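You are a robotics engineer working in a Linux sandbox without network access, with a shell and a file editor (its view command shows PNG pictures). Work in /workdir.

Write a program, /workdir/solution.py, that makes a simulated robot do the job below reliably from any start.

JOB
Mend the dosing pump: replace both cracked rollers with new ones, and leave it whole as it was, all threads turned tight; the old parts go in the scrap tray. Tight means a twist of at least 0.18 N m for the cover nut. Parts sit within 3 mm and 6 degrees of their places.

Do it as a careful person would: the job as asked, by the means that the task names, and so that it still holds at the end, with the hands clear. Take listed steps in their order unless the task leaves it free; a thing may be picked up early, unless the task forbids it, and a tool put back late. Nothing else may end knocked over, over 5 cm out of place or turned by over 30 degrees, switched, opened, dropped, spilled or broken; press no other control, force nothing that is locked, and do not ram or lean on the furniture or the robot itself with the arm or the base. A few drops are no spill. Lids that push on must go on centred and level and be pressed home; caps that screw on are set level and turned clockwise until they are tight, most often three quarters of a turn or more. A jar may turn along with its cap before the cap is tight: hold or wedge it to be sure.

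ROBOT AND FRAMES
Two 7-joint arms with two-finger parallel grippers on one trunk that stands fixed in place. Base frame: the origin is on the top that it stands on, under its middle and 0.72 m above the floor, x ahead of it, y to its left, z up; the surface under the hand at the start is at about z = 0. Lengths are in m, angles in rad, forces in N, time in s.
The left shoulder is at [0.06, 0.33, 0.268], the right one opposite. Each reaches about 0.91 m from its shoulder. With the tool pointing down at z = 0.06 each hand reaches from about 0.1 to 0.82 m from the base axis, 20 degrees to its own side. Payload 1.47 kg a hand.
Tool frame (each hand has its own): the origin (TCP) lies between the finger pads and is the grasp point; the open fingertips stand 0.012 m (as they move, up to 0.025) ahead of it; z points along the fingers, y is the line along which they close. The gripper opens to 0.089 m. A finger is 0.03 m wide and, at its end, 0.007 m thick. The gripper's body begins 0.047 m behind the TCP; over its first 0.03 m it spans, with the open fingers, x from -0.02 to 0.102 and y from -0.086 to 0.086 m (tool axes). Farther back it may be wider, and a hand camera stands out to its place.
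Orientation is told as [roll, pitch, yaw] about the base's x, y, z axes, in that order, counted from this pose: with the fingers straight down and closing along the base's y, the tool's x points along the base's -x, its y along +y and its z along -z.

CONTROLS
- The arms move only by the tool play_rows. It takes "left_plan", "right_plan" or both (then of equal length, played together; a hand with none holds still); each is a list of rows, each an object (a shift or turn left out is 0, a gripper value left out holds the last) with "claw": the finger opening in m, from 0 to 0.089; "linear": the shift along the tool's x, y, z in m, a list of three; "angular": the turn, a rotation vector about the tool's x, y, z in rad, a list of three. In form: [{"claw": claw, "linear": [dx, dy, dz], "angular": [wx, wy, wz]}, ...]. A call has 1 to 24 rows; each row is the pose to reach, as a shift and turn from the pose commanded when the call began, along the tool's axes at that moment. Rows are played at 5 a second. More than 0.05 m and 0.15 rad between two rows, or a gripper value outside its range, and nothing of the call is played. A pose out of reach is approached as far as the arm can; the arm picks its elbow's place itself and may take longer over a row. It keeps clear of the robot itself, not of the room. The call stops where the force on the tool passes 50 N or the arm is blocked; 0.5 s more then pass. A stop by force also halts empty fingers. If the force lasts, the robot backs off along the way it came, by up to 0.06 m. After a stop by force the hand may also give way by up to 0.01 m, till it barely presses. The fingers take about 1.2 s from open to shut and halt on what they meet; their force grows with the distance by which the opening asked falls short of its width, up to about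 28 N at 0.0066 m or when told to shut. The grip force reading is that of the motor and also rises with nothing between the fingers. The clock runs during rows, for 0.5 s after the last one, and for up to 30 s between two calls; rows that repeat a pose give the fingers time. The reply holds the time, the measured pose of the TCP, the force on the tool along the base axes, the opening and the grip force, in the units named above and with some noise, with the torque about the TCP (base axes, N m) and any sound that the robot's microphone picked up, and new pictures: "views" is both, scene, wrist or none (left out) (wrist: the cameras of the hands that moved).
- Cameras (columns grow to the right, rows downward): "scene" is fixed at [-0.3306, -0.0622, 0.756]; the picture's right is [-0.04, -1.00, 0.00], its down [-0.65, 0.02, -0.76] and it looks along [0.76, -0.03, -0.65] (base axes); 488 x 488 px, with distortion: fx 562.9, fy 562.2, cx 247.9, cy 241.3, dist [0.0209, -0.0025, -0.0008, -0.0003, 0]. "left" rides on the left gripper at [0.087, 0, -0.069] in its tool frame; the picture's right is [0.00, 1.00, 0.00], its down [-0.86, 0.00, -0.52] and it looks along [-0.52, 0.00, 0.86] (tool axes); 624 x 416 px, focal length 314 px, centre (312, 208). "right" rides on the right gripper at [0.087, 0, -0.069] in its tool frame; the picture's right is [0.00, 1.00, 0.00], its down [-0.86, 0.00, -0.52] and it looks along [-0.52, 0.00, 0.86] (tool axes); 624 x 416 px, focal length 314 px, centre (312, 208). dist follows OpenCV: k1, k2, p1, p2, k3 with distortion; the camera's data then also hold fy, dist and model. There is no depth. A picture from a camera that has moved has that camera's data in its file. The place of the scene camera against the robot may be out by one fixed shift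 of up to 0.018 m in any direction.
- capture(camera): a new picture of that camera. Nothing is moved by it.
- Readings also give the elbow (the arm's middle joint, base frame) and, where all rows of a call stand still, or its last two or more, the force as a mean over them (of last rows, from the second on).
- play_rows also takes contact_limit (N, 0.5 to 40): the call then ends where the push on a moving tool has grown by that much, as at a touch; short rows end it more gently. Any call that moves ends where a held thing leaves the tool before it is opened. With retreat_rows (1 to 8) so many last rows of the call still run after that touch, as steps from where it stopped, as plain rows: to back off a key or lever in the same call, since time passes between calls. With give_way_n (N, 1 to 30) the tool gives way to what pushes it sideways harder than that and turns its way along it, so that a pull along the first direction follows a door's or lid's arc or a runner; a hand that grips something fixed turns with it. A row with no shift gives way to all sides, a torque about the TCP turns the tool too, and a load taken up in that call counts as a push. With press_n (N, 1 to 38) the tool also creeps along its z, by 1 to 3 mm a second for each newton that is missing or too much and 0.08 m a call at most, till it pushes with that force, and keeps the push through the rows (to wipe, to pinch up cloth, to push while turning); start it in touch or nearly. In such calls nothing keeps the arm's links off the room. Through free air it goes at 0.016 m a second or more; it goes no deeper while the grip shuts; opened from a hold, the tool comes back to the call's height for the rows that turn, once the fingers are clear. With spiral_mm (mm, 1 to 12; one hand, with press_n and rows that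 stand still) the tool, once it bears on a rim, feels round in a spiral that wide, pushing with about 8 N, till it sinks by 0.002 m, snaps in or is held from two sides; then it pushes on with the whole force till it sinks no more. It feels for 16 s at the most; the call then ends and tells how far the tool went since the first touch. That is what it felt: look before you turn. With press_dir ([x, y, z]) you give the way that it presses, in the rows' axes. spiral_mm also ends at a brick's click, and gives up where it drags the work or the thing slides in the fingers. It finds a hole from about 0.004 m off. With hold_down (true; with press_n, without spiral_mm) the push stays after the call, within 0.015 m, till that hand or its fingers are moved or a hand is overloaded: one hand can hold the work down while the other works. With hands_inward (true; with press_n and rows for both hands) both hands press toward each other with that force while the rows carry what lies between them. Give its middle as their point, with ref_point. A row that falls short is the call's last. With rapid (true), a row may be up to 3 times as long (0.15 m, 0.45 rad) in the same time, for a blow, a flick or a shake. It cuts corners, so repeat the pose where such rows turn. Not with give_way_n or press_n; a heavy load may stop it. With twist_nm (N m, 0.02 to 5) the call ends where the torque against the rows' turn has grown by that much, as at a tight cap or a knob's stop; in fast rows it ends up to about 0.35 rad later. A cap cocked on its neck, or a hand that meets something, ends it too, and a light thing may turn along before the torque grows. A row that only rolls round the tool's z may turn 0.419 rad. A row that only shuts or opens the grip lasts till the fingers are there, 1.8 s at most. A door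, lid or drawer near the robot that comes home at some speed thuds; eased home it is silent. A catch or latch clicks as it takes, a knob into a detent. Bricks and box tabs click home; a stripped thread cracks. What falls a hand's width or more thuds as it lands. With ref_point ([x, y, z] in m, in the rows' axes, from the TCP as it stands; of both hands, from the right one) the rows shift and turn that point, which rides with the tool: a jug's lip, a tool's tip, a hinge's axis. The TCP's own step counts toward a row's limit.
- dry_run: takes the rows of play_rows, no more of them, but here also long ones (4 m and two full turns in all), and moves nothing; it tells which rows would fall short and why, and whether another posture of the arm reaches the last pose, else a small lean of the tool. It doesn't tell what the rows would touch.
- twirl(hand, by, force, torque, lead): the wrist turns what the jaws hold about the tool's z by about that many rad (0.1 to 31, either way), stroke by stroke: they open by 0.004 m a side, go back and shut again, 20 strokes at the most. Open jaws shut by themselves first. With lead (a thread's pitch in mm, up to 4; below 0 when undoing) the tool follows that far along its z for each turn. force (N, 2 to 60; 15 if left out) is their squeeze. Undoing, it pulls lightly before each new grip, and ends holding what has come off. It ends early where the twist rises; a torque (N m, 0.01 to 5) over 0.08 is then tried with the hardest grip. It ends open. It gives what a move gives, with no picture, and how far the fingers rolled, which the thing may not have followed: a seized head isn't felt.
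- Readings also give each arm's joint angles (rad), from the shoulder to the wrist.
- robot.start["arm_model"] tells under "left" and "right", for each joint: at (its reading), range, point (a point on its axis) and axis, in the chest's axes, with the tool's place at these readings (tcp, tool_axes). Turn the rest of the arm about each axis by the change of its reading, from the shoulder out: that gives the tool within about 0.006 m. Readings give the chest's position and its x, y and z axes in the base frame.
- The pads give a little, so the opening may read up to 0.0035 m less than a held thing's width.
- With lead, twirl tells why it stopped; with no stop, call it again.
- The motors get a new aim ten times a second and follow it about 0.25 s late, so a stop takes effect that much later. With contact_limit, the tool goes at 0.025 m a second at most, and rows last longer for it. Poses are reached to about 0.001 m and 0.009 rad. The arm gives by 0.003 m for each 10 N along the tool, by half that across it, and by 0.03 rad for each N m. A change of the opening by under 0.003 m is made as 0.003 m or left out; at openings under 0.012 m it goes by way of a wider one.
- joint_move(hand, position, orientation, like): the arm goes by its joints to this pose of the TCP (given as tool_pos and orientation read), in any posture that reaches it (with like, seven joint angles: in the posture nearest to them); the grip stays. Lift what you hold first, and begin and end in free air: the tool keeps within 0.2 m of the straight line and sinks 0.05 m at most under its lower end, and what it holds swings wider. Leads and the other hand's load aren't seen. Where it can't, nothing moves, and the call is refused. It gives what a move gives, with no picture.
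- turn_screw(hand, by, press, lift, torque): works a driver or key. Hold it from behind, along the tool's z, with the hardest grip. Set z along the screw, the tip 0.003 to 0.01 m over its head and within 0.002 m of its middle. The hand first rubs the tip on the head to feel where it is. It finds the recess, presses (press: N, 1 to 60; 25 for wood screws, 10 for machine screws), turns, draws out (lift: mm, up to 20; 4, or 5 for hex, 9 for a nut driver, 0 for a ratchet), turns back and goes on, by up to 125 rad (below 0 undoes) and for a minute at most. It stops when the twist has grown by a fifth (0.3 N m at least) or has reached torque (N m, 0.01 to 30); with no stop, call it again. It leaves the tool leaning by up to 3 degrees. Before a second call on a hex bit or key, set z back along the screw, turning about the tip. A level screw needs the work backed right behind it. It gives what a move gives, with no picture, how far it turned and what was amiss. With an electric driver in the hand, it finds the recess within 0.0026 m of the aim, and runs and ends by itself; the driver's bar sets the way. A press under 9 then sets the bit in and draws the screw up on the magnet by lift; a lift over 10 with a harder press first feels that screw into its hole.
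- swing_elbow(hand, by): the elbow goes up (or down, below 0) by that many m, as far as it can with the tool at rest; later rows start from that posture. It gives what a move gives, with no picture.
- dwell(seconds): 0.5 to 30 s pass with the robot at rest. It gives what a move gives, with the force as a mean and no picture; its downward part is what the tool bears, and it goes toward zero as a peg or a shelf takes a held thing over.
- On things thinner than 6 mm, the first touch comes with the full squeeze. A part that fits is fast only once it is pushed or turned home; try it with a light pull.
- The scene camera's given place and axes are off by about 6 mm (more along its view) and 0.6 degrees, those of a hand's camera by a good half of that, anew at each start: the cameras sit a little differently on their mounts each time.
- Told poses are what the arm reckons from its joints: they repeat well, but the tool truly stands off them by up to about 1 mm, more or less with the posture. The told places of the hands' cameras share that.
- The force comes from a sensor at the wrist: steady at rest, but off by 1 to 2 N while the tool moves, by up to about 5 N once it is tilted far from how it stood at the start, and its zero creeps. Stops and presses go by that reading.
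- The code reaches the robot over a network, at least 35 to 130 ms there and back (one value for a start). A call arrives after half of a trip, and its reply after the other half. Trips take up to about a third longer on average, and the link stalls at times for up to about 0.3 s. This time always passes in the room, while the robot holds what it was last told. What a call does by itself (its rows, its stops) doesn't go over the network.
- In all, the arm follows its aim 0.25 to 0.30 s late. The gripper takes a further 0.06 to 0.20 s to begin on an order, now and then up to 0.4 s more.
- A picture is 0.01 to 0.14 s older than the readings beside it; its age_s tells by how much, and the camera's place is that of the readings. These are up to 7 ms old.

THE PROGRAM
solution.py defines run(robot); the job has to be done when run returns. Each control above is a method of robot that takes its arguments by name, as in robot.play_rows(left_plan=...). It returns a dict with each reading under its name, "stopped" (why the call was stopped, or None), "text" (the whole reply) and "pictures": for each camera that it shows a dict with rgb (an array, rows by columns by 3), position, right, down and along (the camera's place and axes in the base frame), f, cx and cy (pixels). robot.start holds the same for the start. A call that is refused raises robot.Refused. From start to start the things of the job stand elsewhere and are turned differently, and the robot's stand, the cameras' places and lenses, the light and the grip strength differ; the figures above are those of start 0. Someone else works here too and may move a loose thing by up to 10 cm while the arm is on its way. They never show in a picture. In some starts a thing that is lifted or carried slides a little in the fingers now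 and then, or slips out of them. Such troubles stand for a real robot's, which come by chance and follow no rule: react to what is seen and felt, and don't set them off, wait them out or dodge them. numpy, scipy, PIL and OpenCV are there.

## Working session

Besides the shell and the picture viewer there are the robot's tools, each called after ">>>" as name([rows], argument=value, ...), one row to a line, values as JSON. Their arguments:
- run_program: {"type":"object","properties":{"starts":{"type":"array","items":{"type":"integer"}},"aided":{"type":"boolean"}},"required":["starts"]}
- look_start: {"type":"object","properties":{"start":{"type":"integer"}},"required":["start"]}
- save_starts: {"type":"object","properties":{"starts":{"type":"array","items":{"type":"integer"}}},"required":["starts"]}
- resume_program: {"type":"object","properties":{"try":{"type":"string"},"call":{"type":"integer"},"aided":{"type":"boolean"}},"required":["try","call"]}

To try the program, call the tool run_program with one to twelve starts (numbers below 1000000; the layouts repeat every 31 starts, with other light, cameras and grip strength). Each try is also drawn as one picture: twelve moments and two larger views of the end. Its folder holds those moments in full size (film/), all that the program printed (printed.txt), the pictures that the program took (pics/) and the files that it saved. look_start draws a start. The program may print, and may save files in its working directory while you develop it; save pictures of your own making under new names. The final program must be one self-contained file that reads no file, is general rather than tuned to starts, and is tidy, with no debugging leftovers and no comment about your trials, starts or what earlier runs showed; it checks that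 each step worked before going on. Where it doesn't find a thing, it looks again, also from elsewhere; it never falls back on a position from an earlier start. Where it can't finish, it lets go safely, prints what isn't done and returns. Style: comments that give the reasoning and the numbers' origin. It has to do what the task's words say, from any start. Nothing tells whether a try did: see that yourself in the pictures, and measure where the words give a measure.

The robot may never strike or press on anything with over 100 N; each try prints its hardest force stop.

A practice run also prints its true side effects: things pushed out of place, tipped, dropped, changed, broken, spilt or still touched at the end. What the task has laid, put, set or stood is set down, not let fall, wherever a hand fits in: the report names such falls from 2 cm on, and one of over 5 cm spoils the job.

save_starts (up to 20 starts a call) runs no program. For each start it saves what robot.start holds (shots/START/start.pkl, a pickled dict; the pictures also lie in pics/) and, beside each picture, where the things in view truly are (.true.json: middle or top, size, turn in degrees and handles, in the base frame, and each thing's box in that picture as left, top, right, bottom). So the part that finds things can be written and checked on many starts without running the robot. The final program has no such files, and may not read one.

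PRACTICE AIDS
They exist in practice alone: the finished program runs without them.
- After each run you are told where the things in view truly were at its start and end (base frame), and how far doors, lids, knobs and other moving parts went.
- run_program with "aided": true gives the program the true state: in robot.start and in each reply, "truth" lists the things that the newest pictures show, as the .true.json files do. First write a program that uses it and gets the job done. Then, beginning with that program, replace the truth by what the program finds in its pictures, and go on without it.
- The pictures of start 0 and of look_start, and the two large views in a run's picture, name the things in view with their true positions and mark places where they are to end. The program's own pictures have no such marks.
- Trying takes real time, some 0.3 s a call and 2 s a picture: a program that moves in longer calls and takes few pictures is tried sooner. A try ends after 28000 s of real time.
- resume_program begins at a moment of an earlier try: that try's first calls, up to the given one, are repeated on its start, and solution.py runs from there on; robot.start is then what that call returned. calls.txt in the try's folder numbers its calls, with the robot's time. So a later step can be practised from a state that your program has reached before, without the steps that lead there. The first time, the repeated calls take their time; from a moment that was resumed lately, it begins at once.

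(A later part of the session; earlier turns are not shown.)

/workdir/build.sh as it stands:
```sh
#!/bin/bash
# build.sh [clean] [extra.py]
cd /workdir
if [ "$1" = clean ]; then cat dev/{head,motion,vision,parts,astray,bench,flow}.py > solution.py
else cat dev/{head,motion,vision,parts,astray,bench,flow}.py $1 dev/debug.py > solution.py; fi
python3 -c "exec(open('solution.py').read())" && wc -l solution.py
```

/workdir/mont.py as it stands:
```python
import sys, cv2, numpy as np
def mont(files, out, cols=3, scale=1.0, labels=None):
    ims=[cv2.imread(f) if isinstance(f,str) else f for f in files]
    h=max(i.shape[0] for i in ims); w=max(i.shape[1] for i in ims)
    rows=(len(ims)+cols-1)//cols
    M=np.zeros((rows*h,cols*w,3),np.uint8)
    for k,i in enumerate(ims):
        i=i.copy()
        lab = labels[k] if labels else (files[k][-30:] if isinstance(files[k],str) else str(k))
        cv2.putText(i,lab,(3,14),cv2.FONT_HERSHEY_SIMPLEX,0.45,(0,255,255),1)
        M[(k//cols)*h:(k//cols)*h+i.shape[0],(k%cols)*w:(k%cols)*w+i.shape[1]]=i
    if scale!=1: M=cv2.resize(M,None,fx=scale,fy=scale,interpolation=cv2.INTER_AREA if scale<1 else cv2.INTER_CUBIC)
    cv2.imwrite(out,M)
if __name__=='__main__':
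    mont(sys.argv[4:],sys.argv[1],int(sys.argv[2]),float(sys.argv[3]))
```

```bash
cd /workdir && ./build.sh clean && rm -rf dev_065 && cp -r dev dev_065 && cp solution.py final_b.py && diff final_a.py solution.py; awk 'length>135' solution.py | wc -l; python3 -m pyflakes solution.py 2>&1 | head; grep -n "open(\|truth\|_log\|TEST" solution.py
```

```text
2189 solution.py
528,529c528,529
<     body under it; holes: their places along its length, and radii; blind: whether it has a hole in
<     its underside alone. The sizes are those of this pump model, in m.
---
>     body under it, and the half width of its foot; holes: their places along its length, and radii;
>     blind: whether it has a hole in its underside alone. The sizes are those of this pump model, in m.
544c544,545
<         self.skin = skin([(-self.tall, -x, x, -y, y), (-height if base else 0, -x, x, -y, y)], 9, self.round).reshape(-1, 3)
---
>         top, foot = (-height, base[3]) if base else (0, y)
>         self.skin = skin([(-self.tall, -x, x, -foot, foot), (top, -x, x, -y, y)], 9, self.round).reshape(-1, 3)
545a547,548
>         # A handle looks much the same on its side; the clear 3 mm plate under it does not, so that counts double.
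>         self.silhouettes = [self.shape] + 2 * [block(x, y, 0.003, 0) - [0, 0, height]] * bool(base)
555c558
< COVER = Kind("blue", (0.0275, 0.006), 0.016, hold=0.012, base=(0.063, 0.074, 0.058))
---
> COVER = Kind("blue", (0.0275, 0.006), 0.016, hold=0.012, base=(0.063, 0.074, 0.058, 0.052))
688,689c691,692
<     else:
<         angles = [(tilt, yaw) for tilt in (0, np.pi / 2) for yaw in yaws(8)]
---
>     else:  # on its side the cover rests on the edges of its plate and its narrower foot, at 68 degrees
>         angles = list(product((0, -0.55, 0.55, -1.19, 1.19, np.pi) if kind.base else (0, np.pi / 2), yaws(8)))
723c726
<                 outlines, facing = [(kind.shape + half, None)], lie.facing(view)
---
>                 outlines, facing = [(shape + half, None) for shape in kind.silhouettes], lie.facing(view)
738c741,742
<         return max((self.fitted(lie, (max(0.5 * reach, 3), 3, 3)) for lie in rough[-4:]), key=merit)
---
>         rough = rough[-max(len(rough) // 5, 4):]
>         return max((self.fitted(lie, (max(0.5 * reach, 3), 3, 3)) for lie in rough), key=merit)
751c755
<         """Gives the name of top to the closed end of a nut or cap, and to the upper side of any other part."""
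---
>         """Gives the name of top to the closed end of a nut or cap, and to the upper side of a part with like ends."""
755c759
<             wrong = lie.axes[2, 2] < 0
---
>             wrong = lie.axes[2, 2] < 0 and not self.kind.base
1075,1078c1079,1085
<     turns = [(spin, 0) for spin in range(0, 360, 15 if kind.round else 90)]
<     # The cover's plate lets the fingers come from straight above only, and 13 mm down its handle.
<     turns, tips = (turns, [0]) if kind.base else (turns + [(0, 90), (0, -90)], range(0, 360, 10))
<     depths, grips = (0.008, 0.005, 0.002, -0.002)[bool(kind.base):], {}
---
>     turns, grips = [(spin, 0) for spin in range(0, 360, 15 if kind.round else 90)], {}
>     if not kind.base:
>         turns, tips, shifts = turns + [(0, 90), (0, -90)], range(0, 360, 10), (0, -0.007, 0.007)
>     elif lie.tilt < 0.8:  # the cover's handle is best taken square to its plate
>         tips, shifts = [0], (0, -0.007, 0.007)
>     else:  # on its side, it is taken by its ends with the fingers' corners
>         tips, shifts = range(-50, 51, 10), (-0.011, -0.007, 0.007, 0.011)
1088c1095
<         for shift, depth in product((0, -0.007, 0.007), depths):
---
>         for shift, depth in product(shifts, (0.008, 0.005, 0.002, -0.002)):
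1089a1097,1098
>             if kind.base and Solid((0, 0, -kind.height / 2), 0, kind.base).distance((hand - middle) @ tool.T).min() < 0.002:
>                 continue
1256c1265,1266
<         high = goal.at_height(np.clip(OVER_LOOSE, goal.place[2], max(stops[-2].place[2], goal.place[2])))
---
>         clear = max([OVER_LOOSE] + [part.place[2] + part.kind.radius + TIP for part in self.parts if part.where == "astray"])
>         high = goal.at_height(np.clip(clear, goal.place[2], max(stops[-2].place[2], goal.place[2])))
1412a1423,1429
> def ring_lie(views, top):
>     """The lie of a white roller that stands about here. At a wrong height no two pictures show its ring at one place."""
>     rings = sorted((settle(view, NEW_ROLLER, top, 0.0, (10, 5, 3)) for view in views), key=lambda seen: -seen.share)
>     second = next((seen for seen in rings[1:] or rings if np.linalg.norm(seen.top - rings[0].top) < 0.005), None)
>     return Lie(rings[0].top - [0, 0, NEW_ROLLER.height / 2], np.eye(3), ring_merit(NEW_ROLLER, second) if second else 0.0)
> 
> 
1593a1611,1613
>         for part in self.parts:
>             if part.where == "astray":  # a touch may have upset it, so it is sought anew
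>                 part.where = "lost"
1624a1645,1648
>         if kind is NEW_ROLLER:  # standing on the pump's white housing, it is as high as in its seat
>             rings = [ring_lie([view], view.on_plane(view.project(place), part.seat[2])) for place in ring_places(view)]
>             pixels += [(view.project(lie.middle), lie.merit) for lie in rings
>                        if lie.merit > 1.25 and self.clearance(lie.middle - [0, 0, kind.height], part) <= 0]
1648,1649c1672,1674
<         lies += [Lie(seen.top - [0, 0, kind.height / 2], np.eye(3), ring_merit(kind, seen))
<                  for seen in self.loose(views, kind, part) if np.linalg.norm(ray - seen.top, axis=1).min() < 0.02]
---
>         if kind is NEW_ROLLER:  # it may stand on the bench, or on the pump
>             tops = [seen.top for seen in self.loose(views, kind, part) if np.linalg.norm(ray - seen.top, axis=1).min() < 0.02]
>             lies += [ring_lie(views, top) for top in tops + [self.resting(part, ray, np.eye(3)).points(np.zeros(3), kind)]]
0
python3.13: No module named pyflakes
687:    """Ways that a part may lie, close enough together for a fit to get from one of them to the truth."""
```

>>> run_program(starts=[470,471,472,473,474,475,476,477,478,479,480,481])

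```text
start 470: the program ran to its end; ended at 741 s after 422 calls; force stops 0; side effects: none; picture: runs/065_start470/film.png
truly, at the start (base frame, m): pump tube middle [0.361, -0.276, 0.063], turned -45.0 degrees; roller middle [0.287, -0.137, 0.015], turned -172.0 degrees; roller middle [0.251, -0.206, 0.015], turned 178.0 degrees; rotor bar middle [0.369, -0.267, 0.082], turned -45.0 degrees; pump cover middle [0.362, -0.274, 0.088], turned -45.0 degrees; rotor cap middle [0.369, -0.267, 0.094], turned -45.0 degrees; cover nut middle [0.318, -0.231, 0.118], turned -45.0 degrees; cover nut middle [0.406, -0.318, 0.118], turned -45.0 degrees; cracked roller middle [0.355, -0.253, 0.065], turned -45.0 degrees; cracked roller middle [0.384, -0.282, 0.065], turned -45.0 degrees; scrap top [0.116, -0.163, 0.007], turned 16.0 degrees; leaflet middle [0.464, 0.0, 0.133], turned -47.0 degrees; scrap screen middle [0.629, -0.42, 0.017], turned 46.0 degrees; scrap tray middle [0.116, -0.163, 0.018], turned 16.0 degrees; wash arm middle [0.603, -0.613, 0.016], turned -45.0 degrees
truly, at the end (base frame, m): pump tube middle [0.361, -0.276, 0.063], turned -45.0 degrees; roller middle [0.384, -0.282, 0.065], turned 103.0 degrees; roller middle [0.355, -0.253, 0.065], turned -177.0 degrees; rotor bar middle [0.369, -0.267, 0.082], turned -45.0 degrees; pump cover middle [0.362, -0.274, 0.088], turned -45.0 degrees; rotor cap middle [0.369, -0.267, 0.094], turned -64.0 degrees; cover nut middle [0.318, -0.231, 0.118], turned 29.0 degrees; cover nut middle [0.406, -0.318, 0.118], turned 155.0 degrees; cracked roller middle [0.134, -0.13, 0.019], turned 31.0 degrees; cracked roller middle [0.1, -0.117, 0.019], turned -59.0 degrees; scrap top [0.116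, -0.163, 0.007], turned 16.0 degrees; scrap screen middle [0.629, -0.42, 0.017], turned 46.0 degrees; leaflet middle [0.468, 0.004, 0.133], turned -46.0 degrees; scrap tray middle [0.116, -0.163, 0.018], turned 16.0 degrees
The pump is mended.

start 471: the simulator could not run this start; take another

start 472: the program ran to its end; ended at 751 s after 422 calls; force stops 0; side effects: none; picture: runs/065_start472/film.png
truly, at the start (base frame, m): pump tube middle [0.26, -0.15, 0.063], turned -90.0 degrees; roller middle [0.14, -0.252, 0.012], turned -29.0 degrees; roller middle [0.12, -0.066, 0.012], turned 179.0 degrees; rotor bar middle [0.272, -0.15, 0.082], turned -90.0 degrees; pump cover middle [0.262, -0.15, 0.088], turned -90.0 degrees; rotor cap middle [0.272, -0.15, 0.094], turned -90.0 degrees; cover nut middle [0.262, -0.088, 0.118], turned -90.0 degrees; cover nut middle [0.262, -0.212, 0.118], turned -90.0 degrees; cracked roller middle [0.272, -0.129, 0.065], turned -90.0 degrees; scrap top [0.182, 0.193, 0.007], turned 14.0 degrees; leaflet middle [0.577, -0.049, 0.133], turned -82.0 degrees; scrap screen middle [0.348, -0.442, 0.017], turned 1.0 degrees; scrap screen middle [0.35, -0.603, 0.017], turned -1.0 degrees
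truly, at the end (base frame, m): pump tube middle [0.26, -0.15, 0.063], turned -90.0 degrees; roller middle [0.272, -0.13, 0.065], turned -48.0 degrees; roller middle [0.272, -0.171, 0.065], turned 168.0 degrees; rotor bar middle [0.272, -0.15, 0.082], turned -90.0 degrees; pump cover middle [0.262, -0.151, 0.088], turned -90.0 degrees; rotor cap middle [0.272, -0.15, 0.094], turned 128.0 degrees; cover nut middle [0.262, -0.088, 0.118], turned 10.0 degrees; cover nut middle [0.262, -0.212, 0.118], turned 98.0 degrees; cracked roller middle [0.189, 0.166, 0.019], turned -90.0 degrees; cracked roller middle [0.217, 0.178, 0.019], turned -150.0 degrees; scrap top [0.182, 0.193, 0.007], turned 14.0 degrees; scrap screen middle [0.348, -0.442, 0.017], turned 1.0 degrees; leaflet middle [0.577, -0.049, 0.133], turned -82.0 degrees; scrap screen middle [0.35, -0.603, 0.017], turned -1.0 degrees; rinse arm middle [0.257, -0.565, 0.014], turned -90.0 degrees; wash arm middle [0.193, -0.56, 0.016], turned -90.0 degrees
The pump is mended.

start 473: the program ran to its end; ended at 765 s after 422 calls; force stops 0; side effects: none; picture: runs/065_start473/film.png
truly, at the start (base frame, m): pump tube middle [0.26, -0.15, 0.063], turned -90.0 degrees; roller middle [0.237, 0.023, 0.015], turned -152.0 degrees; rotor bar middle [0.272, -0.15, 0.082], turned -90.0 degrees; pump cover middle [0.262, -0.15, 0.088], turned -90.0 degrees; rotor cap middle [0.272, -0.15, 0.094], turned -90.0 degrees; cover nut middle [0.262, -0.088, 0.118], turned -90.0 degrees; cover nut middle [0.262, -0.212, 0.118], turned -90.0 degrees; scrap top [0.255, 0.24, 0.007], turned -90.0 degrees; leaflet middle [0.607, -0.031, 0.133], turned -88.0 degrees; scrap screen middle [0.348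, -0.442, 0.017], turned 1.0 degrees; scrap tray middle [0.255, 0.24, 0.018], turned -90.0 degrees
truly, at the end (base frame, m): pump tube middle [0.26, -0.15, 0.063], turned -90.0 degrees; roller middle [0.272, -0.171, 0.065], turned -70.0 degrees; roller middle [0.272, -0.13, 0.065], turned 137.0 degrees; rotor bar middle [0.272, -0.15, 0.082], turned -89.0 degrees; pump cover middle [0.262, -0.149, 0.088], turned -90.0 degrees; rotor cap middle [0.272, -0.15, 0.094], turned -90.0 degrees; cover nut middle [0.262, -0.088, 0.118], turned -156.0 degrees; cover nut middle [0.262, -0.212, 0.118], turned 85.0 degrees; cracked roller middle [0.278, 0.241, 0.019], turned -31.0 degrees; cracked roller middle [0.277, 0.211, 0.019], turned -90.0 degrees; scrap top [0.255, 0.24, 0.007], turned -90.0 degrees; scrap screen middle [0.348, -0.442, 0.017], turned 1.0 degrees; scrap screen middle [0.35, -0.603, 0.017], turned -1.0 degrees; rinse arm middle [0.257, -0.565, 0.014], turned -90.0 degrees; wash arm middle [0.193, -0.56, 0.016], turned -90.0 degrees; leaflet middle [0.607, -0.031, 0.133], turned -88.0 degrees
The pump is mended.

start 474: the program ran to its end; ended at 769 s after 423 calls; force stops 0; side effects: none; picture: runs/065_start474/film.png
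truly, at the start (base frame, m): pump tube middle [0.361, -0.276, 0.063], turned -45.0 degrees; roller middle [0.29, -0.094, 0.015], turned -43.0 degrees; roller middle [0.36, -0.106, 0.015], turned 179.0 degrees; rotor bar middle [0.369, -0.267, 0.082], turned -45.0 degrees; pump cover middle [0.362, -0.274, 0.088], turned -45.0 degrees; rotor cap middle [0.369, -0.267, 0.094], turned -45.0 degrees; cover nut middle [0.318, -0.231, 0.118], turned -45.0 degrees; cover nut middle [0.406, -0.318, 0.118], turned -45.0 degrees; cracked roller middle [0.355, -0.253, 0.065], turned -45.0 degrees; cracked roller middle [0.384, -0.282, 0.065], turned -45.0 degrees; scrap top [0.087, -0.098, 0.007], turned 141.0 degrees; leaflet middle [0.511, -0.031, 0.133], turned -51.0 degrees; wash arm middle [0.603, -0.613, 0.016], turned -45.0 degrees; scrap screen middle [0.629, -0.42, 0.017], turned 46.0 degrees; rinse arm middle [0.652, -0.571, 0.014], turned -45.0 degrees
truly, at the end (base frame, m): pump tube middle [0.361, -0.276, 0.063], turned -45.0 degrees; roller middle [0.354, -0.253, 0.065], turned -139.0 degrees; roller middle [0.384, -0.282, 0.065], turned -136.0 degrees; rotor bar middle [0.369, -0.267, 0.082], turned -45.0 degrees; pump cover middle [0.362, -0.274, 0.088], turned -45.0 degrees; rotor cap middle [0.369, -0.267, 0.094], turned -65.0 degrees; cover nut middle [0.318, -0.231, 0.118], turned -4.0 degrees; cover nut middle [0.406, -0.318, 0.118], turned -168.0 degrees; cracked roller middle [0.087, -0.098, 0.019], turned 89.0 degrees; cracked roller middle [0.125, -0.1, 0.019], turned -31.0 degrees; scrap top [0.087, -0.098, 0.007], turned 141.0 degrees; leaflet middle [0.511, -0.031, 0.133], turned -51.0 degrees; scrap screen middle [0.629, -0.42, 0.017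], turned 46.0 degrees
The pump is mended.

start 475: the program ran to its end; ended at 727 s after 423 calls; force stops 0; side effects: none; picture: runs/065_start475/film.png
truly, at the start (base frame, m): pump tube middle [0.15, 0.04, 0.063], turned 180.0 degrees; roller middle [0.32, 0.072, 0.015], turned -143.0 degrees; roller middle [0.313, 0.015, 0.015], turned -7.0 degrees; rotor bar middle [0.15, 0.028, 0.082], turned 180.0 degrees; pump cover middle [0.15, 0.038, 0.088], turned 180.0 degrees; rotor cap middle [0.15, 0.028, 0.094], turned 180.0 degrees; cover nut middle [0.212, 0.038, 0.118], turned 180.0 degrees; cover nut middle [0.088, 0.038, 0.118], turned 180.0 degrees; scrap top [0.54, 0.045, 0.007], turned 180.0 degrees; leaflet middle [0.367, -0.268, 0.134], turned 163.0 degrees; scrap tray middle [0.54, 0.045, 0.018], turned 180.0 degrees
truly, at the end (base frame, m): pump tube middle [0.15, 0.04, 0.063], turned 180.0 degrees; roller middle [0.17, 0.028, 0.065], turned -104.0 degrees; roller middle [0.129, 0.028, 0.065], turned 43.0 degrees; rotor bar middle [0.15, 0.028, 0.082], turned 180.0 degrees; pump cover middle [0.15, 0.038, 0.088], turned 180.0 degrees; rotor cap middle [0.15, 0.028, 0.094], turned -120.0 degrees; cover nut middle [0.212, 0.038, 0.118], turned -103.0 degrees; cover nut middle [0.088, 0.038, 0.118], turned -157.0 degrees; cracked roller middle [0.54, 0.045, 0.019], turned -150.0 degrees; cracked roller middle [0.51, 0.045, 0.019], turned -179.0 degrees; scrap top [0.54, 0.045, 0.007], turned 180.0 degrees; leaflet middle [0.367, -0.268, 0.134], turned 163.0 degrees; scrap screen middle [-0.142, -0.048, 0.017], turned -89.0 degrees
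The pump is mended.

start 476: the program ran to its end; ended at 801 s after 421 calls; force stops 1, the hardest at 50 N; side effects: none; picture: runs/065_start476/film.png
truly, at the start (base frame, m): pump tube middle [0.26, -0.25, 0.063], turned -90.0 degrees; roller middle [0.333, -0.108, 0.015], turned 141.0 degrees; roller middle [0.377, -0.197, 0.015], turned -63.0 degrees; rotor bar middle [0.272, -0.25, 0.082], turned -90.0 degrees; pump cover middle [0.262, -0.25, 0.088], turned -90.0 degrees; rotor cap middle [0.272, -0.25, 0.094], turned -90.0 degrees; cover nut middle [0.262, -0.188, 0.118], turned -90.0 degrees; cover nut middle [0.262, -0.312, 0.118], turned -90.0 degrees; cracked roller middle [0.272, -0.229, 0.065], turned -90.0 degrees; cracked roller middle [0.272, -0.271, 0.065], turned -90.0 degrees; scrap top [0.162, -0.064, 0.007], turned 90.0 degrees; scrap screen middle [0.348, -0.542, 0.017], turned 1.0 degrees; scrap screen middle [0.35, -0.703, 0.017], turned -1.0 degrees; wash arm middle [0.193, -0.66, 0.016], turned -90.0 degrees; leaflet middle [0.544, -0.031, 0.133], turned -87.0 degrees; scrap tray middle [0.161, -0.064, 0.018], turned 90.0 degrees
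truly, at the end (base frame, m): pump tube middle [0.26, -0.25, 0.063], turned -90.0 degrees; roller middle [0.272, -0.27, 0.065], turned 62.0 degrees; roller middle [0.272, -0.23, 0.065], turned -140.0 degrees; rotor bar middle [0.272, -0.25, 0.082], turned -90.0 degrees; pump cover middle [0.262, -0.249, 0.088], turned -90.0 degrees; rotor cap middle [0.272, -0.25, 0.094], turned 20.0 degrees; cover nut middle [0.262, -0.188, 0.118], turned 128.0 degrees; cover nut middle [0.262, -0.312, 0.118], turned -4.0 degrees; cracked roller middle [0.162, -0.066, 0.019], turned -90.0 degrees; cracked roller middle [0.162, -0.096, 0.019], turned -90.0 degrees; scrap top [0.162, -0.064, 0.007], turned 91.0 degrees; scrap tray middle [0.161, -0.064, 0.018], turned 91.0 degrees; scrap screen middle [0.348, -0.542, 0.017], turned 1.0 degrees; scrap screen middle [0.35, -0.703, 0.017], turned -1.0 degrees; rinse arm middle [0.257, -0.665, 0.014], turned -90.0 degrees; leaflet middle [0.544, -0.031, 0.133], turned -87.0 degrees
The pump is mended.

start 477: the program ran to its end; ended at 682 s after 397 calls; force stops 0; side effects: none; picture: runs/065_start477/film.png
truly, at the start (base frame, m): pump tube middle [0.21, -0.2, 0.063], turned -90.0 degrees; roller middle [0.358, -0.171, 0.015], turned 77.0 degrees; roller middle [0.101, -0.142, 0.012], turned 112.0 degrees; rotor bar middle [0.222, -0.2, 0.082], turned -90.0 degrees; pump cover middle [0.212, -0.2, 0.088], turned -90.0 degrees; cover nut middle [0.212, -0.138, 0.118], turned -90.0 degrees; cover nut middle [0.212, -0.262, 0.118], turned -90.0 degrees; scrap top [0.146, 0.055, 0.007], turned 86.0 degrees; leaflet middle [0.536, -0.01, 0.133], turned -90.0 degrees; scrap tray middle [0.146, 0.055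, 0.018], turned 86.0 degrees; scrap screen middle [0.298, -0.492, 0.017], turned 1.0 degrees
truly, at the end (base frame, m): pump tube middle [0.21, -0.2, 0.063], turned -90.0 degrees; roller middle [0.222, -0.221, 0.065], turned 38.0 degrees; roller middle [0.222, -0.18, 0.065], turned -148.0 degrees; rotor bar middle [0.222, -0.2, 0.082], turned -90.0 degrees; pump cover middle [0.212, -0.201, 0.088], turned -90.0 degrees; rotor cap middle [0.222, -0.2, 0.094], turned -110.0 degrees; cover nut middle [0.212, -0.138, 0.118], turned 52.0 degrees; cover nut middle [0.212, -0.262, 0.118], turned -1.0 degrees; cracked roller middle [0.145, 0.056, 0.019], turned -90.0 degrees; cracked roller middle [0.143, 0.026, 0.019], turned -90.0 degrees; scrap top [0.146, 0.055, 0.007], turned 86.0 degrees; scrap screen middle [0.298, -0.492, 0.017], turned 1.0 degrees; scrap screen middle [0.3, -0.653, 0.017], turned -1.0 degrees; scrap tray middle [0.146, 0.055, 0.018], turned 86.0 degrees; rinse arm middle [0.207, -0.615, 0.014], turned -90.0 degrees
The pump is mended.

start 478: the program ran to its end; ended at 978 s after 536 calls; force stops 0; side effects: none; picture: runs/065_start478/film.png
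truly, at the start (base frame, m): pump tube middle [0.26, -0.15, 0.063], turned -90.0 degrees; roller middle [0.366, -0.216, 0.015], turned -20.0 degrees; roller middle [0.226, 0.122, 0.015], turned -76.0 degrees; rotor bar middle [0.272, -0.15, 0.082], turned -90.0 degrees; pump cover middle [0.262, -0.15, 0.088], turned -90.0 degrees; rotor cap middle [0.272, -0.15, 0.094], turned -90.0 degrees; cover nut middle [0.262, -0.088, 0.118], turned -90.0 degrees; cover nut middle [0.262, -0.212, 0.118], turned -90.0 degrees; cracked roller middle [0.272, -0.129, 0.065], turned -90.0 degrees; cracked roller middle [0.272, -0.171, 0.065], turned -90.0 degrees; scrap top [0.255, 0.24, 0.007], turned -90.0 degrees; leaflet middle [0.581, 0.041, 0.133], turned -84.0 degrees; scrap screen middle [0.348, -0.442, 0.017], turned 1.0 degrees; scrap tray middle [0.255, 0.24, 0.018], turned -90.0 degrees
truly, at the end (base frame, m): pump tube middle [0.26, -0.15, 0.063], turned -90.0 degrees; roller middle [0.272, -0.171, 0.065], turned 28.0 degrees; roller middle [0.272, -0.13, 0.065], turned -131.0 degrees; rotor bar middle [0.272, -0.15, 0.082], turned -90.0 degrees; pump cover middle [0.261, -0.15, 0.088], turned -90.0 degrees; rotor cap middle [0.272, -0.15, 0.094], turned -89.0 degrees; cover nut middle [0.262, -0.088, 0.118], turned -43.0 degrees; cover nut middle [0.262, -0.212, 0.118], turned 9.0 degrees; cracked roller middle [0.275, 0.24, 0.019], turned -30.0 degrees; cracked roller middle [0.275, 0.21, 0.019], turned -107.0 degrees; scrap top [0.255, 0.24, 0.007], turned -90.0 degrees; scrap screen middle [0.348, -0.442, 0.017], turned 1.0 degrees; scrap screen middle [0.35, -0.603, 0.017], turned -1.0 degrees; rinse arm middle [0.257, -0.565, 0.014], turned -90.0 degrees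; wash arm middle [0.193, -0.56, 0.016], turned -90.0 degrees
Trying again: the new roller slipped out of the fingers
Trying again: the new roller slipped out of the fingers
The pump is mended.

start 479: the program ran to its end; ended at 936 s after 692 calls; force stops 0; side effects: none; picture: runs/065_start479/film.png
truly, at the start (base frame, m): pump tube middle [0.21, -0.2, 0.063], turned -90.0 degrees; roller middle [0.169, -0.309, 0.015], turned -89.0 degrees; roller middle [0.153, -0.013, 0.015], turned -16.0 degrees; rotor bar middle [0.222, -0.2, 0.082], turned -90.0 degrees; pump cover middle [0.212, -0.2, 0.088], turned -90.0 degrees; rotor cap middle [0.222, -0.2, 0.094], turned -90.0 degrees; cover nut middle [0.212, -0.138, 0.118], turned -90.0 degrees; cover nut middle [0.212, -0.262, 0.118], turned -90.0 degrees; cracked roller middle [0.222, -0.179, 0.065], turned -90.0 degrees; cracked roller middle [0.222, -0.221, 0.065], turned -90.0 degrees; leaflet middle [0.527, -0.065, 0.133], turned -81.0 degrees; scrap screen middle [0.298, -0.492, 0.017], turned 1.0 degrees; scrap screen middle [0.3, -0.653, 0.017], turned -1.0 degrees; wash arm middle [0.143, -0.61, 0.016], turned -90.0 degrees; scrap tray middle [0.176, 0.137, 0.018], turned -14.0 degrees
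truly, at the end (base frame, m): pump tube middle [0.211, -0.2, 0.063], turned -90.0 degrees; roller middle [0.222, -0.221, 0.065], turned 63.0 degrees; roller middle [0.222, -0.18, 0.065], turned -25.0 degrees; rotor bar middle [0.222, -0.2, 0.082], turned -90.0 degrees; pump cover middle [0.211, -0.2, 0.088], turned -90.0 degrees; rotor cap middle [0.222, -0.2, 0.094], turned -117.0 degrees; cover nut middle [0.212, -0.138, 0.118], turned 0.0 degrees; cover nut middle [0.212, -0.262, 0.118], turned 118.0 degrees; scrap screen middle [0.298, -0.492, 0.017], turned 1.0 degrees; scrap screen middle [0.3, -0.653, 0.017], turned -1.0 degrees; leaflet middle [0.527, -0.065, 0.133], turned -81.0 degrees; rinse arm middle [0.207, -0.615, 0.014], turned -90.0 degrees
Trying again: the new roller slipped out of the fingers
The pump is mended.

start 480: the program ran to its end; ended at 706 s after 407 calls; force stops 0; side effects: none; picture: runs/065_start480/film.png
truly, at the start (base frame, m): pump tube middle [0.21, -0.2, 0.063], turned -90.0 degrees; roller middle [0.168, -0.025, 0.015], turned 166.0 degrees; roller middle [0.044, -0.169, 0.012], turned -150.0 degrees; rotor bar middle [0.222, -0.2, 0.082], turned -90.0 degrees; pump cover middle [0.212, -0.2, 0.088], turned -90.0 degrees; rotor cap middle [0.222, -0.2, 0.094], turned -90.0 degrees; cover nut middle [0.212, -0.138, 0.118], turned -90.0 degrees; cover nut middle [0.212, -0.262, 0.118], turned -90.0 degrees; cracked roller middle [0.222, -0.179, 0.065], turned -90.0 degrees; scrap top [0.153, 0.138, 0.007], turned 85.0 degrees; leaflet middle [0.549, -0.106, 0.133], turned -95.0 degrees; scrap screen middle [0.298, -0.492, 0.017], turned 1.0 degrees; scrap screen middle [0.3, -0.653,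 0.017], turned -1.0 degrees; rinse arm middle [0.207, -0.615, 0.014], turned -90.0 degrees
truly, at the end (base frame, m): pump tube middle [0.21, -0.2, 0.063], turned -90.0 degrees; roller middle [0.222, -0.18, 0.065], turned 76.0 degrees; roller middle [0.222, -0.22, 0.065], turned 161.0 degrees; rotor bar middle [0.222, -0.2, 0.082], turned -90.0 degrees; pump cover middle [0.212, -0.201, 0.088], turned -90.0 degrees; rotor cap middle [0.222, -0.2, 0.094], turned -89.0 degrees; cover nut middle [0.212, -0.138, 0.118], turned 22.0 degrees; cover nut middle [0.212, -0.262, 0.118], turned 129.0 degrees; cracked roller middle [0.175, 0.135, 0.019], turned -60.0 degrees; cracked roller middle [0.128, 0.109, 0.019], turned -90.0 degrees; scrap top [0.153, 0.138, 0.007], turned 85.0 degrees; scrap screen middle [0.298, -0.492, 0.017], turned 1.0 degrees; scrap screen middle [0.3, -0.653, 0.017], turned -1.0 degrees; leaflet middle [0.549, -0.106, 0.133], turned -95.0 degrees; rinse arm middle [0.207, -0.615, 0.014], turned -90.0 degrees
The pump is mended.

start 481: the simulator could not run this start; take another
```

```bash
cd /workdir; ls runs/065_start476 runs/065_start476/film; head -3 runs/065_start476/calls.txt | cut -c1-250; grep -n -i "50 N\|force on the tool pass\|blocked" runs/065_start476/calls.txt | cut -c1-300 | head; grep -n -i "stop" runs/065_start476/calls.txt | cut -c1-200 | head -20; cat runs/065_start476/printed.txt
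```

```text
runs/065_start476:
calls.txt
film
film.png
pics
printed.txt
solution.py

runs/065_start476/film:
00_0s.png
01_30s.png
02_68s.png
03_95s.png
04_140s.png
05_175s.png
06_255s.png
07_320s.png
08_450s.png
09_557s.png
10_733s.png
11_801s.png
1 1.4 s play_rows
2 3.0 s play_rows
3 3.0 s dry_run
The pump is mended.
```

View /workdir/runs/065_start479/film.png

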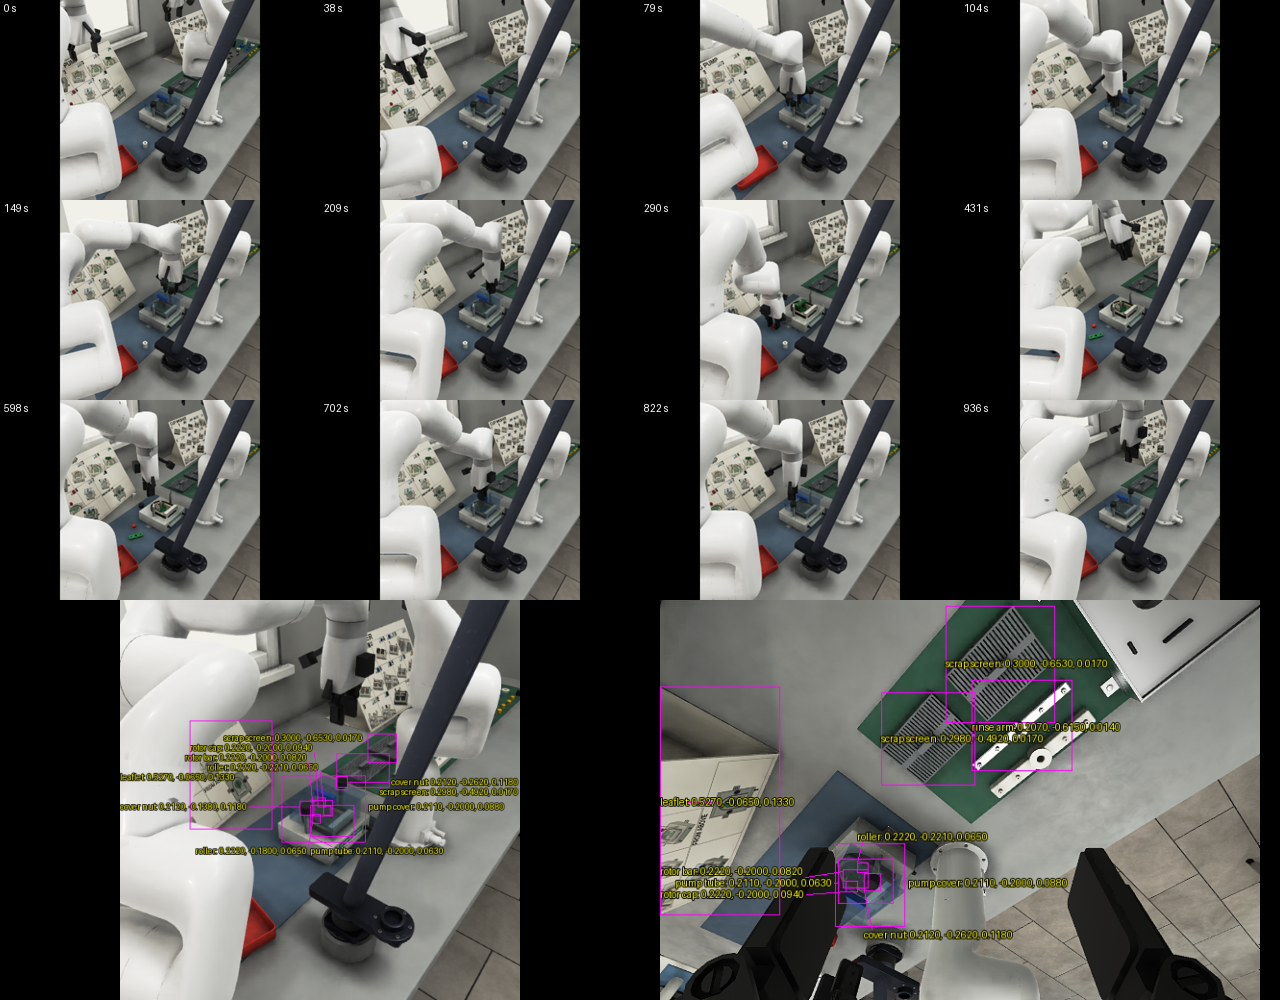

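View /workdir/runs/065_start476/film.png

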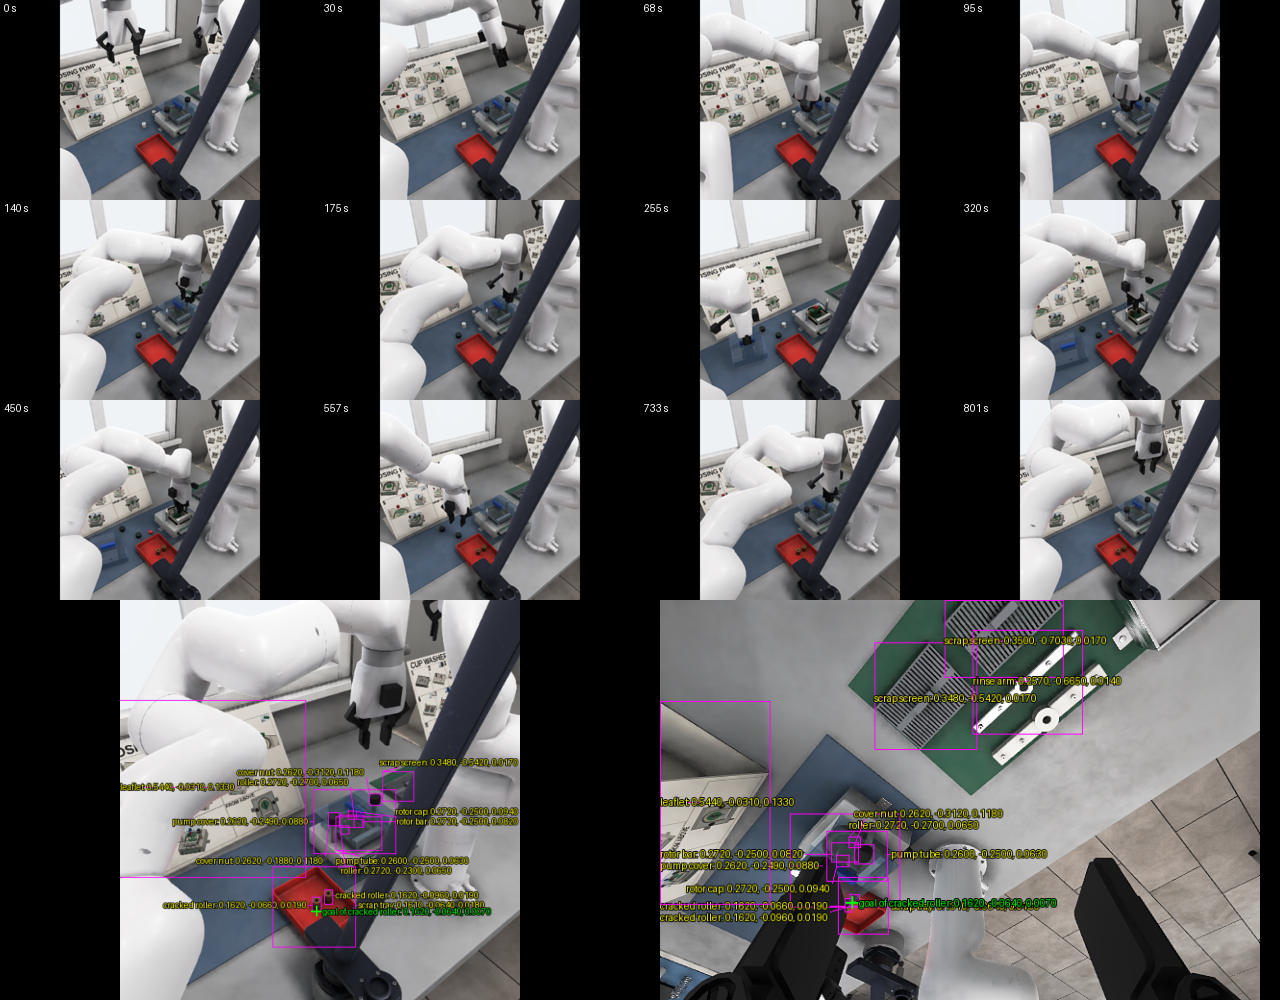

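```bash
cd /workdir && cat > t59.py <<'E'
import glob,cv2,numpy as np,json
from mont import mont
fs=sorted(glob.glob('runs/065_start479/pics/*.png'),key=lambda f:int(f.split('/')[-1].split('_')[0]))
sel=[]
for f in fs:
    d=json.load(open(f[:-4]+'.json'))
    if 'left' not in f: continue
    p=np.array([0.176,0.137,0.02])-d['position']; z=p@d['along']; u=p@d['right']/z*314+312; v=p@d['down']/z*314+208
    if z>0 and 40<u<584 and 30<v<330: sel.append(f)
print(len(fs),[f.split('/')[-1] for f in sel][-12:])
mont([cv2.imread(f) for f in sel[-4:]],'v/a.png',2,0.8)
E
python3 t59.py; python3 - <<'E'
L=[l.split() for l in open('/workdir/runs/065_start476/calls.txt')]
t=0;o=[]
for n,s,_,k in [l[:4] for l in L]:
    o.append({'play_rows':'','capture':'C','dry_run':'d'}.get(k,k[:2])+('%.1f'%(float(s)-t) if k=='play_rows' else '')+('[%s]'%n if int(n)%20==0 else '')); t=float(s)
print(' '.join(o))
E
```

```text
54 ['006_left.png', '025_left.png', '029_left.png', '195_left.png', '200_left.png', '209_left.png', '215_left.png', '508_left.png', '525_left.png', '532_left.png', '535_left.png']
1.4 1.6 d 2.2 C 1.9 jo 1.0 d 3.6 C d 5.4 1.2 C 1.2 d 5.5 2.0 C[20] d 3.2 C d 5.4 2.6 d d 2.2 1.4 3.5 1.0 3.2 1.2 3.2 1.2 3.2 1.6 3.2 1.0[40] 3.4 1.2 3.2 1.2 3.4 1.2 3.2 1.4 3.4 1.4 3.4 1.0 3.5 1.2 3.2 1.2 3.2 1.4 3.2 1.4[60] 1.6 d 2.6 3.1 2.0 1.2 1.4 d 5.4 2.4 d d 2.0 1.4 3.5 1.6 3.2 1.2 3.4 1.0[80] 3.3 1.3 3.3 1.1 3.3 1.3 3.2 1.0 3.2 1.4 3.2 1.6 3.2 1.4 3.3 1.7 3.1 1.4 3.2 1.0[100] 3.3 1.3 3.3 1.4 1.4 d 5.5 3.4 3.0 1.9 1.2 1.4 1.2 d 5.4 1.9 2.4 1.4 4.0 d[120] 4.0 0.8 1.9 1.2 1.4 1.0 d 5.4 1.0 2.6 1.4 1.6 d 3.2 3.0 1.9 1.0 1.3 1.3 d[140] 3.9 3.2 1.2 1.9 d 4.6 3.2 1.9 1.0 1.2 1.4 d 5.0 2.4 1.4 2.4 d 2.8 C 1.3[160] 2.4 1.0 1.2 C d 3.4 2.6 1.5 2.3 d 2.8 C 1.3 2.5 1.2 1.1 C 4.4 d 3.9[180] 1.8 C 1.8 2.0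 C 1.3 d 1.6 0.8 C d 5.4 1.2 1.8 C 1.7 1.8 C 1.5 1.2[200] d 4.7 C 1.4 1.1 10.6 1.2 1.4 C 5.0 d 4.0 1.8 C 1.8 2.0 C 1.5 1.2 d[220] 4.4 C 1.4 1.1 8.4 1.2 1.3 C 1.1 d 4.8 2.2 C 1.5 2.0 C 1.5 1.2 d 5.8[240] C 1.7 1.1 3.2 1.8 1.4 C 3.2 d 3.2 2.2 C 1.4 2.0 C 1.4 1.2 d 3.9 C[260] 1.9 2.2 1.6 1.2 C d 5.4 1.0 C 1.2 1.8 C 1.4 1.2 d 4.0 C 3.7 1.1 18.1[280] 1.9 1.2 C 3.5 d 3.2 2.2 C 1.3 1.8 C 1.4 1.2 d 2.8 C 1.7 1.1 17.4 1.6[300] 1.2 C d 1.6 2.4 d d dw dw dw 2.0 1.4 4.6 1.0 3.5 1.2 4.6 1.0 3.4 1.4[320] 3.4 1.0 3.6 1.4 4.7 1.0 3.4 1.6 5.0 1.2 3.4 1.2 3.8 1.0 3.5 1.4 3.9 1.1 3.4 1.5[340] 1.1 0.8 0.8 0.8 0.8 0.9 0.8 0.8 0.8 1.6 1.2 C 3.5 d 5.4 2.2 C 1.5 1.8 C[360] 1.5 1.2 d 4.8 C 1.6 1.0 1.3 1.9 C d 2.4 2.6 d d dw dw dw 2.0 1.4[380] 4.6 1.0 3.2 1.2 3.6 1.0 3.4 1.4 3.4 1.2 3.2 1.2 3.2 1.2 3.2 1.5 3.2 1.2 3.2 1.2[400] 3.2 1.0 3.3 1.2 4.4 1.2 3.2 1.2 1.2 0.7 0.9 0.7 0.8 0.8 1.0 0.7 1.3 1.4 C d[420] 2.2
```

View /workdir/v/a.png

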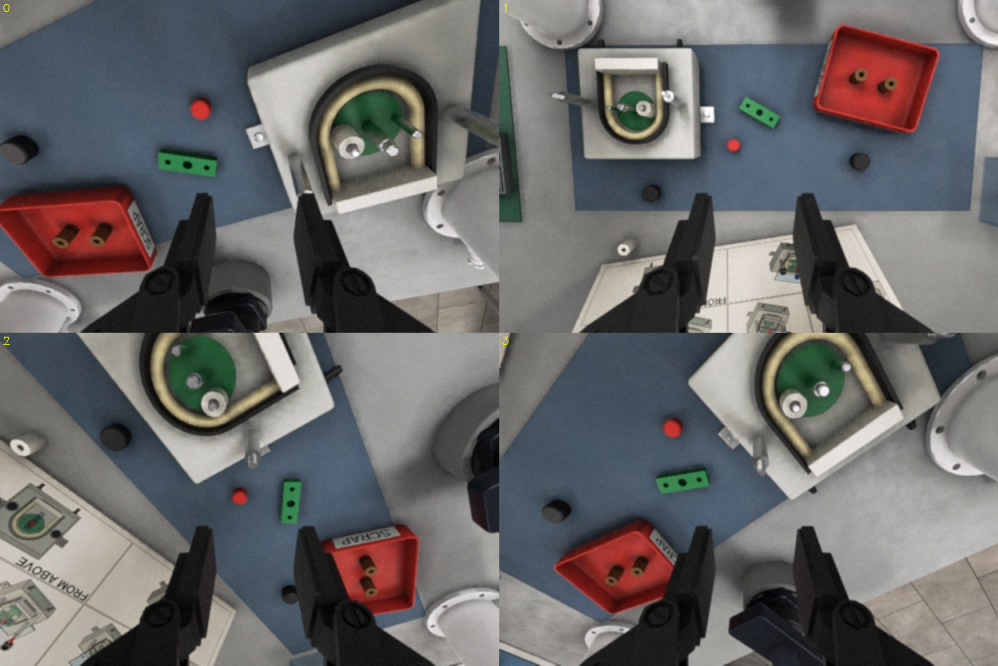

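```bash
cd /workdir && cmp solution.py final_b.py
```

```text
(no output)
```

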